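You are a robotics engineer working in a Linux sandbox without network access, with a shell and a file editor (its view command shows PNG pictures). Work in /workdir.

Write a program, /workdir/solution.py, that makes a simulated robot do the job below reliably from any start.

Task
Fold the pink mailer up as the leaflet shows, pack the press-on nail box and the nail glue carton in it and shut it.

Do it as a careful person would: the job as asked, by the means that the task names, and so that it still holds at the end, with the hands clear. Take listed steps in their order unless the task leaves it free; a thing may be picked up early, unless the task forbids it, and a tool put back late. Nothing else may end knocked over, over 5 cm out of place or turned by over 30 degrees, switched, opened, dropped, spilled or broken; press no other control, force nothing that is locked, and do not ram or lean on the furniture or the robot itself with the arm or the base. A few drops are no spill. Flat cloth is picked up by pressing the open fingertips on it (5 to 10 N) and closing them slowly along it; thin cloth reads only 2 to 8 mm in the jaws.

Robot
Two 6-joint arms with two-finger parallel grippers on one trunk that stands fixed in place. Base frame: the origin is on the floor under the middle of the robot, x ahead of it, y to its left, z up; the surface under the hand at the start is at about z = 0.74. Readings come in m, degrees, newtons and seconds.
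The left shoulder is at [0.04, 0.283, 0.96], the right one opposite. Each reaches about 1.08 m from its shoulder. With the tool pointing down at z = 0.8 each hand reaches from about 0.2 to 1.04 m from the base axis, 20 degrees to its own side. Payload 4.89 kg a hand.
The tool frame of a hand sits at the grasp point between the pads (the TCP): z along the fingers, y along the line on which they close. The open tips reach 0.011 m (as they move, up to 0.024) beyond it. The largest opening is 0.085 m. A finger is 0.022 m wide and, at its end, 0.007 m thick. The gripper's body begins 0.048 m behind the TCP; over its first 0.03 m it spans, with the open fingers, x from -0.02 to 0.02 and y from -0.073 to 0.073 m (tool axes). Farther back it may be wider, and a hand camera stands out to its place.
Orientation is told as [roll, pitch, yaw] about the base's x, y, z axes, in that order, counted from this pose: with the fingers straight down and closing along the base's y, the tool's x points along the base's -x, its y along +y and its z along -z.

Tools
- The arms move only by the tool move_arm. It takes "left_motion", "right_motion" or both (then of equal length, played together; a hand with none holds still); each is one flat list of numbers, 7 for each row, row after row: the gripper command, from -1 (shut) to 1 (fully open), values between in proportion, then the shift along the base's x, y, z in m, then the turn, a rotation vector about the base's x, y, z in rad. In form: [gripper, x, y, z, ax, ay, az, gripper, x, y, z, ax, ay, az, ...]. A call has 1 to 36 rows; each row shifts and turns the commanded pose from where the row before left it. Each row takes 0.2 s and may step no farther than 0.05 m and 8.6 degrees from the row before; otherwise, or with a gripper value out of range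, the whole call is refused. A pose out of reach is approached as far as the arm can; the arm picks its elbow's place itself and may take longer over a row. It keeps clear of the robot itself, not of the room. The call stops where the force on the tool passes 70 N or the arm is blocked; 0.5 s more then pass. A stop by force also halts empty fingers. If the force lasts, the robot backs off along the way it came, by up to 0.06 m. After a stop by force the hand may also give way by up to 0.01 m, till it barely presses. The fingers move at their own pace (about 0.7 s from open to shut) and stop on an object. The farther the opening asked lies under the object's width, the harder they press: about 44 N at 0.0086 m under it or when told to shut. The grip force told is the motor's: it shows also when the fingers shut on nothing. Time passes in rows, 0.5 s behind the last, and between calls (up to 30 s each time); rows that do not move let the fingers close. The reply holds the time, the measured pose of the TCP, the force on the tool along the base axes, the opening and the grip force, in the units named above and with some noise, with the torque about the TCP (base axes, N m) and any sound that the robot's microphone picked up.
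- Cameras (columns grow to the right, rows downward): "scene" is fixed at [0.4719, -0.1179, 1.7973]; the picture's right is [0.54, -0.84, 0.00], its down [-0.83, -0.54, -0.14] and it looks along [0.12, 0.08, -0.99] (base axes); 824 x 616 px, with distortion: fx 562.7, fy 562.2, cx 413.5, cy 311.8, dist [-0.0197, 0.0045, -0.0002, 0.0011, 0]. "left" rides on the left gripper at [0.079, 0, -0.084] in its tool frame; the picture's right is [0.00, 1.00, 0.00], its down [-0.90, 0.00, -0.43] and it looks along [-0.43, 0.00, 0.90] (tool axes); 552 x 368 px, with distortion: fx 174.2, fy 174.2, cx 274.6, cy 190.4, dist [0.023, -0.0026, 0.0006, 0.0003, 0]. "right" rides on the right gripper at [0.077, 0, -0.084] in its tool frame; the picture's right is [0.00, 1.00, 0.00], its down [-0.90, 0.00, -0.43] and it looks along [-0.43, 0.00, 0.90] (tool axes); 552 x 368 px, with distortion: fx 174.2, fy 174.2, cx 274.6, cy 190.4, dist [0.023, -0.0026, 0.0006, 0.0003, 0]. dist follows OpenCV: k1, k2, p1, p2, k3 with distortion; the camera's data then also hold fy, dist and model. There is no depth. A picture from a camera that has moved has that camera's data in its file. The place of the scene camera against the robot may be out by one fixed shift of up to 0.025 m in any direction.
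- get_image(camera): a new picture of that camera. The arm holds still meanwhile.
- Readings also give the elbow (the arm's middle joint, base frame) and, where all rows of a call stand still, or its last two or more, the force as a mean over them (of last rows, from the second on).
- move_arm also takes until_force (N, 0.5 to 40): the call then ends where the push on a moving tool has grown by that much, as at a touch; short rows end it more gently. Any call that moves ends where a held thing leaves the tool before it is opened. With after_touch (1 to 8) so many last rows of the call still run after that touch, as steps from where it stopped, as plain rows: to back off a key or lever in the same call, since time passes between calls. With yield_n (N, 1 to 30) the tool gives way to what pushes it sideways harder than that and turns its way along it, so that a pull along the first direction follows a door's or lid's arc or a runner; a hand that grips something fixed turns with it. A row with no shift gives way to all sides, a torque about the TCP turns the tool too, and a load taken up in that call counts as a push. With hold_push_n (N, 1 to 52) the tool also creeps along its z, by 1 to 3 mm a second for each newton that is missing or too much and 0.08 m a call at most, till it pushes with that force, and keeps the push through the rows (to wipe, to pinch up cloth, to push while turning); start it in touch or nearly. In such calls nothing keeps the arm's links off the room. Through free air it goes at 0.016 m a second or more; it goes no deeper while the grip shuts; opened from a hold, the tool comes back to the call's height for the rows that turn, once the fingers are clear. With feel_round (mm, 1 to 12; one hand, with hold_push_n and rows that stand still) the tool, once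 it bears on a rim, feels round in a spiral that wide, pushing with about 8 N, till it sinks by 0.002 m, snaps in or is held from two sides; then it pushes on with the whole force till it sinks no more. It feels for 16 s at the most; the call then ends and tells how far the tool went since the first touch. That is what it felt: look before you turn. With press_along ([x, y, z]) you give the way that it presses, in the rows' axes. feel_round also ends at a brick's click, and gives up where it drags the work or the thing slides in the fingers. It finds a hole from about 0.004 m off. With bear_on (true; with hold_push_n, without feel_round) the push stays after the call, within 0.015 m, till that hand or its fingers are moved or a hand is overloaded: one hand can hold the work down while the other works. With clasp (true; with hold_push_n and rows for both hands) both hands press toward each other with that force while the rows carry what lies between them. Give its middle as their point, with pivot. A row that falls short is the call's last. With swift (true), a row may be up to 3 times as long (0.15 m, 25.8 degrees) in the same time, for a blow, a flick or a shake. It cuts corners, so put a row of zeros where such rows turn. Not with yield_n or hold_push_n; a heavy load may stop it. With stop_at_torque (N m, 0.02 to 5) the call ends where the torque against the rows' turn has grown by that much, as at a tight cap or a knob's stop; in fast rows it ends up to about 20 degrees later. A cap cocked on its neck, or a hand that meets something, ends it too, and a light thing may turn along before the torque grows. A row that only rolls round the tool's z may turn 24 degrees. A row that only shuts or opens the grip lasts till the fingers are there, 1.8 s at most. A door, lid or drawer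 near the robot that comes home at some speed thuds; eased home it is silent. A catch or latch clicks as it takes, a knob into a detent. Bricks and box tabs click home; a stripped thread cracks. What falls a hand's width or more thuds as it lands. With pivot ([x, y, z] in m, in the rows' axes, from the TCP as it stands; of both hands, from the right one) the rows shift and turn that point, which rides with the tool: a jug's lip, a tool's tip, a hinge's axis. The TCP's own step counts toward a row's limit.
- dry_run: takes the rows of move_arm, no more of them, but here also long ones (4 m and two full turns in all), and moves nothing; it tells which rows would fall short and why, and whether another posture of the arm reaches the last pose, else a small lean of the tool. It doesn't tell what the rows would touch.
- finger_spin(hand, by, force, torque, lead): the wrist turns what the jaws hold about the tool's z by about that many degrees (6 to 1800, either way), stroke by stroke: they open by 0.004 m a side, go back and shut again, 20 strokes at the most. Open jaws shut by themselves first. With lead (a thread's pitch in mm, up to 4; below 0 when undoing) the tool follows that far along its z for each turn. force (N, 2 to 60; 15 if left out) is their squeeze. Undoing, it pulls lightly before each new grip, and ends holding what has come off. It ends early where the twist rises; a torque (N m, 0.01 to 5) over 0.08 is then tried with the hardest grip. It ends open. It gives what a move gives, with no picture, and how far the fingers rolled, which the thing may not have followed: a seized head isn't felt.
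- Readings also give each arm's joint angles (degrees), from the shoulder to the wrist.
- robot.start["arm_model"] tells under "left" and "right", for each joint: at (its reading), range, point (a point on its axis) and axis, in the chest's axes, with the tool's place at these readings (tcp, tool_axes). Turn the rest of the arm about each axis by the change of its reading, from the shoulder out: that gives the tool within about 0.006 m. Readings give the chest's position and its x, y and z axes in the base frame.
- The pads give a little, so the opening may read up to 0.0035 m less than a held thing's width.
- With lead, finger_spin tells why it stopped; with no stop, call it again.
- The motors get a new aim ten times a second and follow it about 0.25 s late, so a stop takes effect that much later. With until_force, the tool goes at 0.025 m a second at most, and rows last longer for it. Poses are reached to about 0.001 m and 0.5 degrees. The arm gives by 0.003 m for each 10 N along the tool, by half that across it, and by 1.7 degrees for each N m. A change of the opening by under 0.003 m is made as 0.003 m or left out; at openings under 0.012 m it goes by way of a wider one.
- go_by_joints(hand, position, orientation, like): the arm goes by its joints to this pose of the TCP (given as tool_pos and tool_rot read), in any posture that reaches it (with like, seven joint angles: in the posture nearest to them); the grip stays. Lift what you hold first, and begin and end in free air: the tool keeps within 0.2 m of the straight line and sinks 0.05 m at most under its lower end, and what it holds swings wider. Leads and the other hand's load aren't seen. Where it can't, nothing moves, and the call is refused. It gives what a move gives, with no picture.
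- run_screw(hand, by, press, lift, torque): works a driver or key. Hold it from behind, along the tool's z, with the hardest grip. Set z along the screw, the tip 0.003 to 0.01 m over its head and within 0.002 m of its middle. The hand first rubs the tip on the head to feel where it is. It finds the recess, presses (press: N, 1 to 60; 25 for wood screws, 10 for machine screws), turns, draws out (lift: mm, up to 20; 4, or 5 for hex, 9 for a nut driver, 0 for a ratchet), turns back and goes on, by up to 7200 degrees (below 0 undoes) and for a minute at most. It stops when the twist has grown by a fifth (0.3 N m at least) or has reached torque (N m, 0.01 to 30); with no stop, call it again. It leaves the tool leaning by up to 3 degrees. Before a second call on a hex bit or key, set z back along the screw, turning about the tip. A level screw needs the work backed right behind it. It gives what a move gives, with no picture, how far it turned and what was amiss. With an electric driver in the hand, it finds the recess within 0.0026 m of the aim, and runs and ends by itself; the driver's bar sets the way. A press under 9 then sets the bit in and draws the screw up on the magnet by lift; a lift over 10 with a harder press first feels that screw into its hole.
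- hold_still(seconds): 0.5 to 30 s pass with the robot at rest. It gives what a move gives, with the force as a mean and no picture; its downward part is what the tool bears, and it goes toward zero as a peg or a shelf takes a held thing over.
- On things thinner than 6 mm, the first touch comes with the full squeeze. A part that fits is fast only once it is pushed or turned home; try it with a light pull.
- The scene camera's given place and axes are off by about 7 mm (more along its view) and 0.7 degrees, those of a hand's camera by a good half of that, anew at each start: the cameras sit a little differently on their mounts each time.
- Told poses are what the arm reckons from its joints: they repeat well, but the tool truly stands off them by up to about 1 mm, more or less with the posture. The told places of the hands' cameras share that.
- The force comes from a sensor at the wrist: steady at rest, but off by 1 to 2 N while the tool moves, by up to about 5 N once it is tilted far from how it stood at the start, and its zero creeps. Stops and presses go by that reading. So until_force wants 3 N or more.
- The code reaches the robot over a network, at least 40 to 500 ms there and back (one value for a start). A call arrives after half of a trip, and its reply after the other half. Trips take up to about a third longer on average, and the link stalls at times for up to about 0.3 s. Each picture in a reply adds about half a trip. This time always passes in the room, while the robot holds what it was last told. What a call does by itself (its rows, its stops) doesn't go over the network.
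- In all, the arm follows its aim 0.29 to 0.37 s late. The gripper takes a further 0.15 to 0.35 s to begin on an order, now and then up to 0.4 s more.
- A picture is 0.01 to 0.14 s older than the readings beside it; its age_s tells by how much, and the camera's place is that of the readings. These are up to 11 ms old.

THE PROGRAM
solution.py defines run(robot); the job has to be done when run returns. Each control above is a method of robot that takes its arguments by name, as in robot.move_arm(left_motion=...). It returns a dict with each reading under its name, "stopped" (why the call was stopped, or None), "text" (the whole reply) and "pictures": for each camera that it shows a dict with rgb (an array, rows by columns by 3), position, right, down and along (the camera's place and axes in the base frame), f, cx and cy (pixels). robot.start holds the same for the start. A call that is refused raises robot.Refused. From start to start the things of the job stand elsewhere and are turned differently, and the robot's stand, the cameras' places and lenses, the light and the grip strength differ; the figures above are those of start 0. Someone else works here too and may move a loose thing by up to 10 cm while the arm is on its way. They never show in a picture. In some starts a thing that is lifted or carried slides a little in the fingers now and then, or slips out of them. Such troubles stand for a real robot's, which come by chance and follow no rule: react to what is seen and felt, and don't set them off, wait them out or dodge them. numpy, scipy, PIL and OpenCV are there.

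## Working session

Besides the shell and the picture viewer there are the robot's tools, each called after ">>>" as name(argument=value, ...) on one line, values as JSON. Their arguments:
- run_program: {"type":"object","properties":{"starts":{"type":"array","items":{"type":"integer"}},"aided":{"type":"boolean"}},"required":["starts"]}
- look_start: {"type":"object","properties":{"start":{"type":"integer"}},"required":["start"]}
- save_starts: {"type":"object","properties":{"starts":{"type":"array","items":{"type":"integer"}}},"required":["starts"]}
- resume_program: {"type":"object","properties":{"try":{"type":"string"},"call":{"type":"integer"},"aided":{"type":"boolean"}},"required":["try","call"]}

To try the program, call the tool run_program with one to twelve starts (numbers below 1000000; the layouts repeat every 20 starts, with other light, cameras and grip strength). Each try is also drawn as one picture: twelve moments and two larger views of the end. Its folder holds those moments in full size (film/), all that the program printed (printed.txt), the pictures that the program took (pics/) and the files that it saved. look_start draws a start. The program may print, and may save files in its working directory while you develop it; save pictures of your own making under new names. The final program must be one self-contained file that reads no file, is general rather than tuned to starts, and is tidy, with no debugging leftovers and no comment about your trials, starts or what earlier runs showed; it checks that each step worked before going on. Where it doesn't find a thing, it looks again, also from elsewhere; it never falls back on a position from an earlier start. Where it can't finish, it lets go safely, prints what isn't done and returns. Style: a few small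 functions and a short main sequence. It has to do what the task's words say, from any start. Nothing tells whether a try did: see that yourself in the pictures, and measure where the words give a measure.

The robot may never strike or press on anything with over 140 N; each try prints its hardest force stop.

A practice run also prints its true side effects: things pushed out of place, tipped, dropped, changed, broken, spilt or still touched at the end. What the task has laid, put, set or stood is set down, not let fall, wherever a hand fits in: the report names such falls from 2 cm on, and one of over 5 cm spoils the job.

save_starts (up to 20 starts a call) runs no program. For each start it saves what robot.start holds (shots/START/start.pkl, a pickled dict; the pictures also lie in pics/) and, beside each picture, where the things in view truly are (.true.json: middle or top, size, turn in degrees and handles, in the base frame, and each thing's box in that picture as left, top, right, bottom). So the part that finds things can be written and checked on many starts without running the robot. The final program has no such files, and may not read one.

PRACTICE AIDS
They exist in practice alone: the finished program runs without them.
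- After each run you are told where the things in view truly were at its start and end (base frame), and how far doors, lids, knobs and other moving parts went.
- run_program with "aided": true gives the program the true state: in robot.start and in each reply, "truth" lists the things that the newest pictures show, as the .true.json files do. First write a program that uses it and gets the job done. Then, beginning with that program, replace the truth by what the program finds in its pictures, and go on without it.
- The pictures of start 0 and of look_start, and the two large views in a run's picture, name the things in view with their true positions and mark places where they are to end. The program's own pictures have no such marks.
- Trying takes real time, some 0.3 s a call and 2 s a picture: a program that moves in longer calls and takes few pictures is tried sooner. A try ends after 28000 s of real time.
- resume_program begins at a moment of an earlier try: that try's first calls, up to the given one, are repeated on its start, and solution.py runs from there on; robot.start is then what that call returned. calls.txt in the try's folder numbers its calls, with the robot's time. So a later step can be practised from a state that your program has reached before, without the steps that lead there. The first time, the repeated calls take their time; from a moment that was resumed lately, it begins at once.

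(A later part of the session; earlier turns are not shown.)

```bash
cd /workdir; ls dev runs | head -80
```

```text
dev:
core.py
e1.py
e2.py
e3.py
e4.py
e5.py
lay.py
lib.py
loc.py
m1.py
m2.py
sheet.py
sim.py
steps.py
steps_old1.py
t1.py
t2.py
t3.py
vis.py

runs:
002_start9
003_start9
004_start9
005_start9
006_start9
007_start9
008_start9
009_start9
010_start3
010_start9
011_start3
011_start9
012_start2
012_start9
013_start2
013_start9
014_start9
015_start2
015_start9
016_start2
016_start9
017_start2
017_start9
018_start2
018_start9
019_start2
020_start2
021_start2
021_start5
021_start7
021_start9
```

```bash
cd /workdir/dev; cat core.py; echo ------; cat steps.py; echo ------; cat m1.py
```

```text
import numpy as np, cv2
from scipy.spatial.transform import Rotation as Rot

HANDS = {1: 'left', -1: 'right'}
DOWN = np.diag([-1., 1., -1.])


def sin(a): return np.sin(np.radians(a))
def cos(a): return np.cos(np.radians(a))
def turn(axes, *angles): return Rot.from_euler(axes, angles if len(axes) > 1 else angles[0], degrees=True).as_matrix()


def pose(u, w, z, out=0, back=0, spin=0, gap=0, x=0, y=0):
    """A hand's pose on the mailer, by the middle of its fingertips or a point (x, y) beside it."""
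    R = turn('zxy', spin, -out, back) @ DOWN
    reach = np.sqrt(57.5**2-(gap/2-5.7)**2)-33.2
    return np.array([u, w, z])-R @ [x, y, reach], R, gap


class Arms:
    def __init__(self, robot):
        self.robot, self.reading = robot, robot.start
        self.aim = {s: (*self.measured(s), 85.) for s in HANDS}
        self.origin, self.axes = np.zeros(3), np.eye(3)
        self.level = {s: 0. for s in HANDS}
        self.T = {}; self.said = {}; self.snd = ''; self.note(robot.start)

    def note(self, rep):
        for t in rep.get('truth', []) or []: self.T[t['name'].replace('pink mailer ', '')] = t

    def get(self, side, name): return np.array(self.reading[f'{HANDS[side]}_{name}'])

    def measured(self, side): return self.get(side, 'tool_pos')*1000, turn('xyz', *self.get(side, 'tool_rot')) @ DOWN

    def force(self, side): return self.axes.T @ self.get(side, 'wrist_force')*[1, side, 1]

    def settle(self, side):
        self.aim[side] = (*self.measured(side), self.aim[side][2])

    def place(self, side, p):
        M = np.diag([1, side, 1])
        return self.origin+self.axes @ M @ p[0]+[0, 0, self.level[side]], self.axes @ M @ p[1] @ M, p[2]

    def back(self, side):
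        M = np.diag([1, side, 1]); p, R, gap = self.aim[side]
        return M @ self.axes.T @ (p-self.origin-[0, 0, self.level[side]]), M @ self.axes.T @ R @ M, gap

    def go(self, paths, step=45., **options):
        """Moves each named hand through its list of poses, in which w counts toward that hand's side."""
        goals = {s: [] for s in paths}
        for i in range(max(map(len, paths.values()))):
            legs = {}
            for s, path in paths.items():
                (p0, R0, _), (p, R, gap) = (goals[s] or [self.aim[s]])[-1], self.place(s, path[min(i, len(path)-1)])
                legs[s] = p0, R0, p-p0, Rot.from_matrix(R @ R0.T), gap
            n = int(max(max(np.linalg.norm(d)/step, r.magnitude()/0.148) for _, _, d, r, _ in legs.values())-1e-6)+1
            for s, (p0, R0, d, r, gap) in legs.items():
                goals[s] += [(p0+d*k/n, (r**(k/n)).as_matrix() @ R0, gap) for k in range(1, n+1)]
        while goals[s]:
            rows = {}
            for s in paths:
                way = [self.aim[s]]+goals[s][:36]
                rows[HANDS[s]+'_motion'] = [float(x) for (p0, R0, _), (p, R, gap) in zip(way, way[1:]) for x in (gap/42.5-1, *(p-p0)/1000, *Rot.from_matrix(R @ R0.T).as_rotvec())]
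                self.aim[s], goals[s] = way[-1], goals[s][36:]
            self.reading = self.robot.move_arm(**rows, **options)
            self.snd += ''.join(f' {k.upper()}' for k in ('click', 'thud', 'crack') if k in self.reading['text'])
            if self.reading['stopped']:
                print('STOP', self.reading['stopped'][:150])
                for s in paths:
                    self.settle(s)
                if 'left the tool' in self.reading['stopped'] and not options:
                    near = min(range(len(paths[s])), key=lambda i: np.linalg.norm(self.place(s, paths[s][i])[0]-self.aim[s][0]))
                    return self.go({s: path[min(near, len(path)-1):] for s, path in paths.items()}, step)
                return False
        return True

    # ---- development helpers
    def truth_frame(self):
        m = self.T['pink mailer']; self.origin = np.array([m['centre'][0]*1000, m['centre'][1]*1000, 740.]); self.axes = turn('z', m['yaw']+90)

    def report(self, tag, cam='all', views=None, **kw):
        if type(self.robot).__name__ == 'Sim': self.robot.shot(tag, **({'views': views} if views else {}), **kw)
        if cam:
            for t in self.T.values(): t['old'] = 1
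            for c in (('scene', 'left', 'right') if cam == 'all' else (cam,)): self.note(self.robot.get_image(camera=c))
        m = self.T['pink mailer']; d = self.axes.T @ (np.array(m['centre'])*1000-self.origin)
        short = lambda n: ''.join(w[0] for w in n.split()).upper()
        snd = self.snd; self.snd = ''
        print(f"{tag} t{self.reading['time']}", snd, *[f"{self.get(s,'wrist_force').round(0).astype(int).tolist()}o{self.get(s,'opening')*1000:.0f}".replace(' ','') for s in HANDS],
              f"{d[0]:.0f},{d[1]:.0f} y{m['yaw']+90:.0f}{' tilt%d' % m['tilt'] if m['tilt'] else ''}|", *([f"{short(n)}{t['now']:.0f}{'?'*t.get('old', 0)}" for n, t in self.T.items() if abs(t.get('now', 0)-self.said.get(n, 0)) > 2 and not self.said.update({n: t['now']})] if cam else []))
------


def beside(point, normal, clear=0, **lean):
    """Pose of the shut fingers when their tip touches the card at this point of its middle plane."""
    half = abs(np.array(normal) @ pose(0, 0, 0, **lean)[1][:, :2]) @ [11, 7]
    return pose(*np.add(point, np.multiply(normal, 1.5+clear+half)), **lean)


def raised(p, height, along=0):
    return p[0]+[0, 0, height]-along*p[1][:, 2], p[1], p[2]


def on_floor(u, w, **lean):
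    return beside((u, w, 1.5), (0, 0, 1), **lean)


def pin(a, side, p, force=32):
    """Comes down at this pose and keeps pressing."""
    a.go({side: [raised(p, 12, 15), raised(p, 4)]})
    a.go({side: [raised(p, 2)]*6}, hold_push_n=force, bear_on=True, press_along=[0, 0, -1])
    a.pinned[side] = p


def unpin(a, side):
    p = a.pinned.pop(side)
    a.go({side: [raised(p, 15), raised(p, 25, 15)]+[raised(p, 25, 15)]*3})
    a.settle(side)


def raise_front(a, side, w=24):
    def edge(angle, depth):
        r = 58.5-depth
        return pose(-54-r*cos(angle)-1.5*sin(angle), w, r*sin(angle), x=-11)
    def behind(angle, r=57):
        lean = min(25, angle/4)
        under = 12*np.array([sin(lean), -cos(lean)] if angle < 90-lean else [cos(angle), -sin(angle)])
        u, z = under+[-54-r*cos(angle)-1.5*sin(angle), 1.5+r*sin(angle)-1.5*cos(angle)]
        return pose(u, w, max(z, 2), back=-lean, x=-11)
    p = on_floor(3, -w, back=30, gap=85)
    a.go({-side: [raised(p, 70, 30)], side: [pose(-130, w+40, 90)]}); pin(a, -side, p)
    for attempt in range(4):
        a.go({side: [raised(edge(0, -9), 25)]+[raised(edge(0, -9), 4)]*4})
        a.settle(side)
        free, depth = a.force(side), 0
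        a.go({side: [raised(edge(0, -9), -2.5)]*4})
        a.level[side] += 0.38*(a.force(side)-free)[2]-2.7
        a.go({side: [edge(0, -9)]})
        log = []
        for _ in range(5):
            depth += np.clip((15+(a.force(side)-free)[0])/2, 2, 5)
            a.go({side: [edge(0, depth)]*3}, step=6)
            log += [round(depth, 1), (a.force(side)-free).round().astype(int).tolist()]
            if (free-a.force(side))[0] > 13:
                break
        a.go({side: [edge(t, depth) for t in (2, 6, 11, 17, 24, 32, 41, 50, 58, 58)]})
        log += [(a.force(side)-free).round().astype(int).tolist()]
        a.go({side: [edge(40, depth), edge(26, depth), edge(26, -12), edge(10, -12), pose(-118, w, 3, x=-11)]
                    + [behind(t) for t in (12, 18, 25, 33, 42, 52, 63, 75, 88, 101, 113, 124, 132, 135, 135, 135)]})
        loaded = a.force(side)
        a.go({side: [behind(110), behind(85), behind(60, 60)]+[behind(45, 75)]*3})
        print('lift', round(a.level[side], 1), *[str(x).replace(' ', '') for x in log], (loaded-a.force(side)).round(1))
        if np.linalg.norm(loaded-a.force(side)) > 2.5:
            unpin(a, -side)
            a.go({-side: [raised(p, 80, 30), pose(0, 200, 170)]})
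            return
    raise SystemExit


def on_front(angle=70, r=25, gap=0, roll=0):
    """Pose in which the jaws hold the front wall at this angle; roll tips the blank about this hand's side."""
    p, R, gap = pose(-54-r*cos(angle), 14, 1.5+r*sin(angle), back=angle-90, spin=-90, gap=gap)
    tip, pivot = turn('x', -roll), np.array([0, 190, 0])
    return pivot+tip @ (p-pivot), tip @ R, gap


def take_front(a, side):
    a.go({side: [on_front(r=110, gap=40), on_front(r=68, gap=40), on_front(gap=40), on_front(gap=40)]+[on_front(gap=g) for g in (25, 10, 0, 0, 0, 0, 0)]})


def leave_front(a, side):
    a.go({side: [on_front()]+[on_front(gap=34)]*4+[on_front(r=95, gap=34)]})


def carry(a, side, to):
    a.go({side: [raised(on_front(), 2)]})
    a.origin, a.axes = np.array([*to, a.origin[2]]), np.eye(3)
    a.go({side: [raised(on_front(), 2), on_front()]}, step=20)


def raise_back(a, side, top=131):
    def hook(angle, r=186, w=76, depth=20, out=50, back=0):
        return raised(beside((54+r*cos(angle), w, 1.5+r*sin(angle)), (sin(angle), 0, -cos(angle)), out=out, back=back, spin=-90), 0, -depth)
    low = pose(238, 60, 12, out=50, spin=-90)
    a.go({-side: [on_front(roll=8), on_front(roll=16)], side: [pose(150, 220, 110, out=25, spin=-45), pose(238, 120, 50, out=50, spin=-90)]})
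    a.go({side: [pose(238, 95, 12, out=50, spin=-90), low, low]})
    a.report('tip', HANDS[side])
    a.go({-side: [on_front(roll=r) for r in (12, 8, 4, 0)]})
    leave_front(a, -side)
    p = on_floor(-20, 0, back=-40, gap=85)
    a.go({-side: [pose(-75, 0, 95, back=-25, gap=85), raised(p, 25, 35)]}); pin(a, -side, p)
    a.report('pin', HANDS[side])
    a.go({side: [hook(t) for t in (12, 16, 21, 27, 34, 42, 50)]+[hook(58, 194, 76, 20, 44, 2), hook(67, 203, 75, 20, 36, 5), hook(76, 211, 69, 19, 27, 8), hook(85, 215, 58, 18, 17, 11)]
                + [hook(t, r, 38, d, 8, 14) for t, r, d in ((94, 216, 16), (104, 200, 0), (112, 180, 0), (118, 160, 0), (123, 135, 0), (127, 110, 0), (top, 95, 0), (top, 95, 0), (top, 95, 0))]})
    a.report('Btop', HANDS[side])
    a.go({side: [hook(t, r, 38, 0, 8, 14) for t, r in ((122, 140), (108, 185), (85, 203), (65, 208), (55, 215))]+[pose(170, 170, 240, spin=-45)]})
    unpin(a, -side)
    a.go({-side: [raised(p, 45, 50)], side: [pose(0, 230, 170, out=20)]})


def fold_ear(a, side, end, wall, last=166):
    def at(angle, s=35, r=22, clear=0):
        inward = np.array([-end*sin(wall), 0, cos(wall)])
        hinge = np.array([end*(54+r*cos(wall)), 90, 1.5+r*sin(wall)])
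        return beside(hinge+s*(sin(angle)*inward+[0, cos(angle), 0]), -cos(angle)*inward+[0, sin(angle), 0], clear, out=45, back=-14*np.clip(angle/90, 0, 1)*(end > 0))
    u = end*(84+22*cos(wall))
    a.go({side: [pose(u, 175, 60, out=45), pose(u, 127, 20, out=45)]+[at(t) for t in range(0, last, 20)]+[at(last)]*2
                + [at(140), at(115), at(90, clear=8), pose(0, 160, 70, out=45)]}, step=30)


def raise_side(a, side):
    def under(angle, r=104):
        return beside((-15, 93+r*cos(angle), 1.5+r*sin(angle)), (0, sin(angle), -cos(angle)), max(0, 40-angle)/3, out=50)
    low = pose(-15, 200, 10, out=50)
    a.go({-side: [on_front(roll=9)], side: [pose(-15, 245, 50, out=50)]})
    a.go({side: [pose(-15, 232, 10, out=50), low, low]})
    a.report('tip', None)
    a.go({-side: [on_front(roll=4), on_front(80)]})
    a.go({side: [under(t) for t in (18, 26, 36, 48, 60, 72, 84, 90, 90, 70, 50, 32)]+[pose(-15, 235, 60, out=45), pose(-15, 225, 120, out=35)]})


def hold_ears(a, side):
    def at(wall, dz=0):
        u, z = 54+45.3*cos(wall)-41*sin(wall), 3+45.3*sin(wall)+41*cos(wall)
        return pose(0, 93, z+dz, spin=-90, gap=2*u-7+(90-wall)/4)
    a.go({side: [at(66, 60), at(66, 8)]+[at(t, -2) for t in range(66, 91, 2)]+[at(90, -6), at(90, -9), at(90, -9), at(90, -9)]})
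    a.pinned[side] = at(90)


def roll_side(a, side):
    def inner(w, z, out, gap=50):
        return pose(0, w, z, out=out, gap=gap, y=-gap/2)
    a.go({side: [inner(225, 100, 35), inner(220, 60, 35), inner(185, 55, 35), inner(158, 82, 35), inner(130, 98, 35), inner(100, 102, 35), inner(85, 98, 33), inner(70, 88, 30), inner(60, 75, 27), inner(56, 62, 22), inner(56, 62, 22)]}, step=20)
    a.report('over', HANDS[side], views=((0, 0),))
    a.go({side: [inner(56, 50, 15), inner(57, 38, 8), inner(60, 25, 0, 42), inner(62, 18, 0, 38), inner(62, 18, 0, 38)]}, step=20)
    a.report('down', HANDS[side], views=((0, 0),))
    a.go({side: [pose(0, 90-(g-10)*.3, 16, gap=g) for g in (32, 26, 20, 14)]+[pose(0, 90, 16, gap=7)]*4})
    a.report('shut', HANDS[side], views=((0, 0),))
    a.go({side: [pose(0, 90, 17, gap=30), pose(0, 90, 17, gap=30), pose(0, 90, 17, gap=30), pose(0, 90, 90, gap=30)]})
------


def run(robot):
    a = Arms(robot); a.truth_frame(); a.pinned = {}
    def look(tag, side, **kw): a.report(tag, HANDS[side], **kw); a.truth_frame()
    c = lambda n: np.array(a.T[n]['centre'])*1000
    plain = abs(a.origin[0]-503) < 1
    h = -1 if a.axes[1, 0] > 0 else 1
    raise_front(a, h); look('F', h)
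    take_front(a, h)
    carry(a, h, (min(a.origin[0]-10, 500), (c('press-on nail box')[1]+c('nail glue carton')[1])/2)); look('carry', h)
    raise_back(a, -h); look('B', h)
    for h in (h, -h):
        take_front(a, h); a.go({h: [on_front(80)]})
        for e in (-1, 1): fold_ear(a, -h, e, a.T['back wall']['now'] if e > 0 else 80)
        a.report('ears', HANDS[-h]); raise_side(a, -h); look('side', -h)
        if a.T[HANDS[h]+' outer wall']['now'] < 20:
            leave_front(a, h); a.go({h: [pose(-70, 150, 130, out=20, spin=-45), pose(-90, 200, 110, out=45)], -h: [pose(-70, 140, 150, spin=-45, gap=40)]})
    if plain:
        a.go({h: [on_front(90)]}); roll_side(a, -h); look('free', -h)
    leave_front(a, h)
    if a.T[HANDS[-h]+' outer wall']['now'] < 80:
        a.go({-h: [pose(0, 200, 150, out=30, gap=50)]})
        hold_ears(a, h); look('hold', -h); roll_side(a, -h); look('free', -h); unpin(a, h)
    if a.T[HANDS[-h]+' outer wall']['now'] > 80:
        a.go({h: [raised(a.back(h), 60), pose(-30, 215, 140, out=25, gap=50)]})
        p = beside((0, 90, 60.5), (0, 0, 1), back=-10, out=10, gap=0); a.go({-h: [raised(p, 40)]*2}); pin(a, -h, p, 12); look('hold', h)
        roll_side(a, h); look('free', h); unpin(a, -h)
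    a.go({s: [raised(a.back(s), 70), pose(-80, 150, 150, gap=85)] for s in HANDS}); a.report('end')
```

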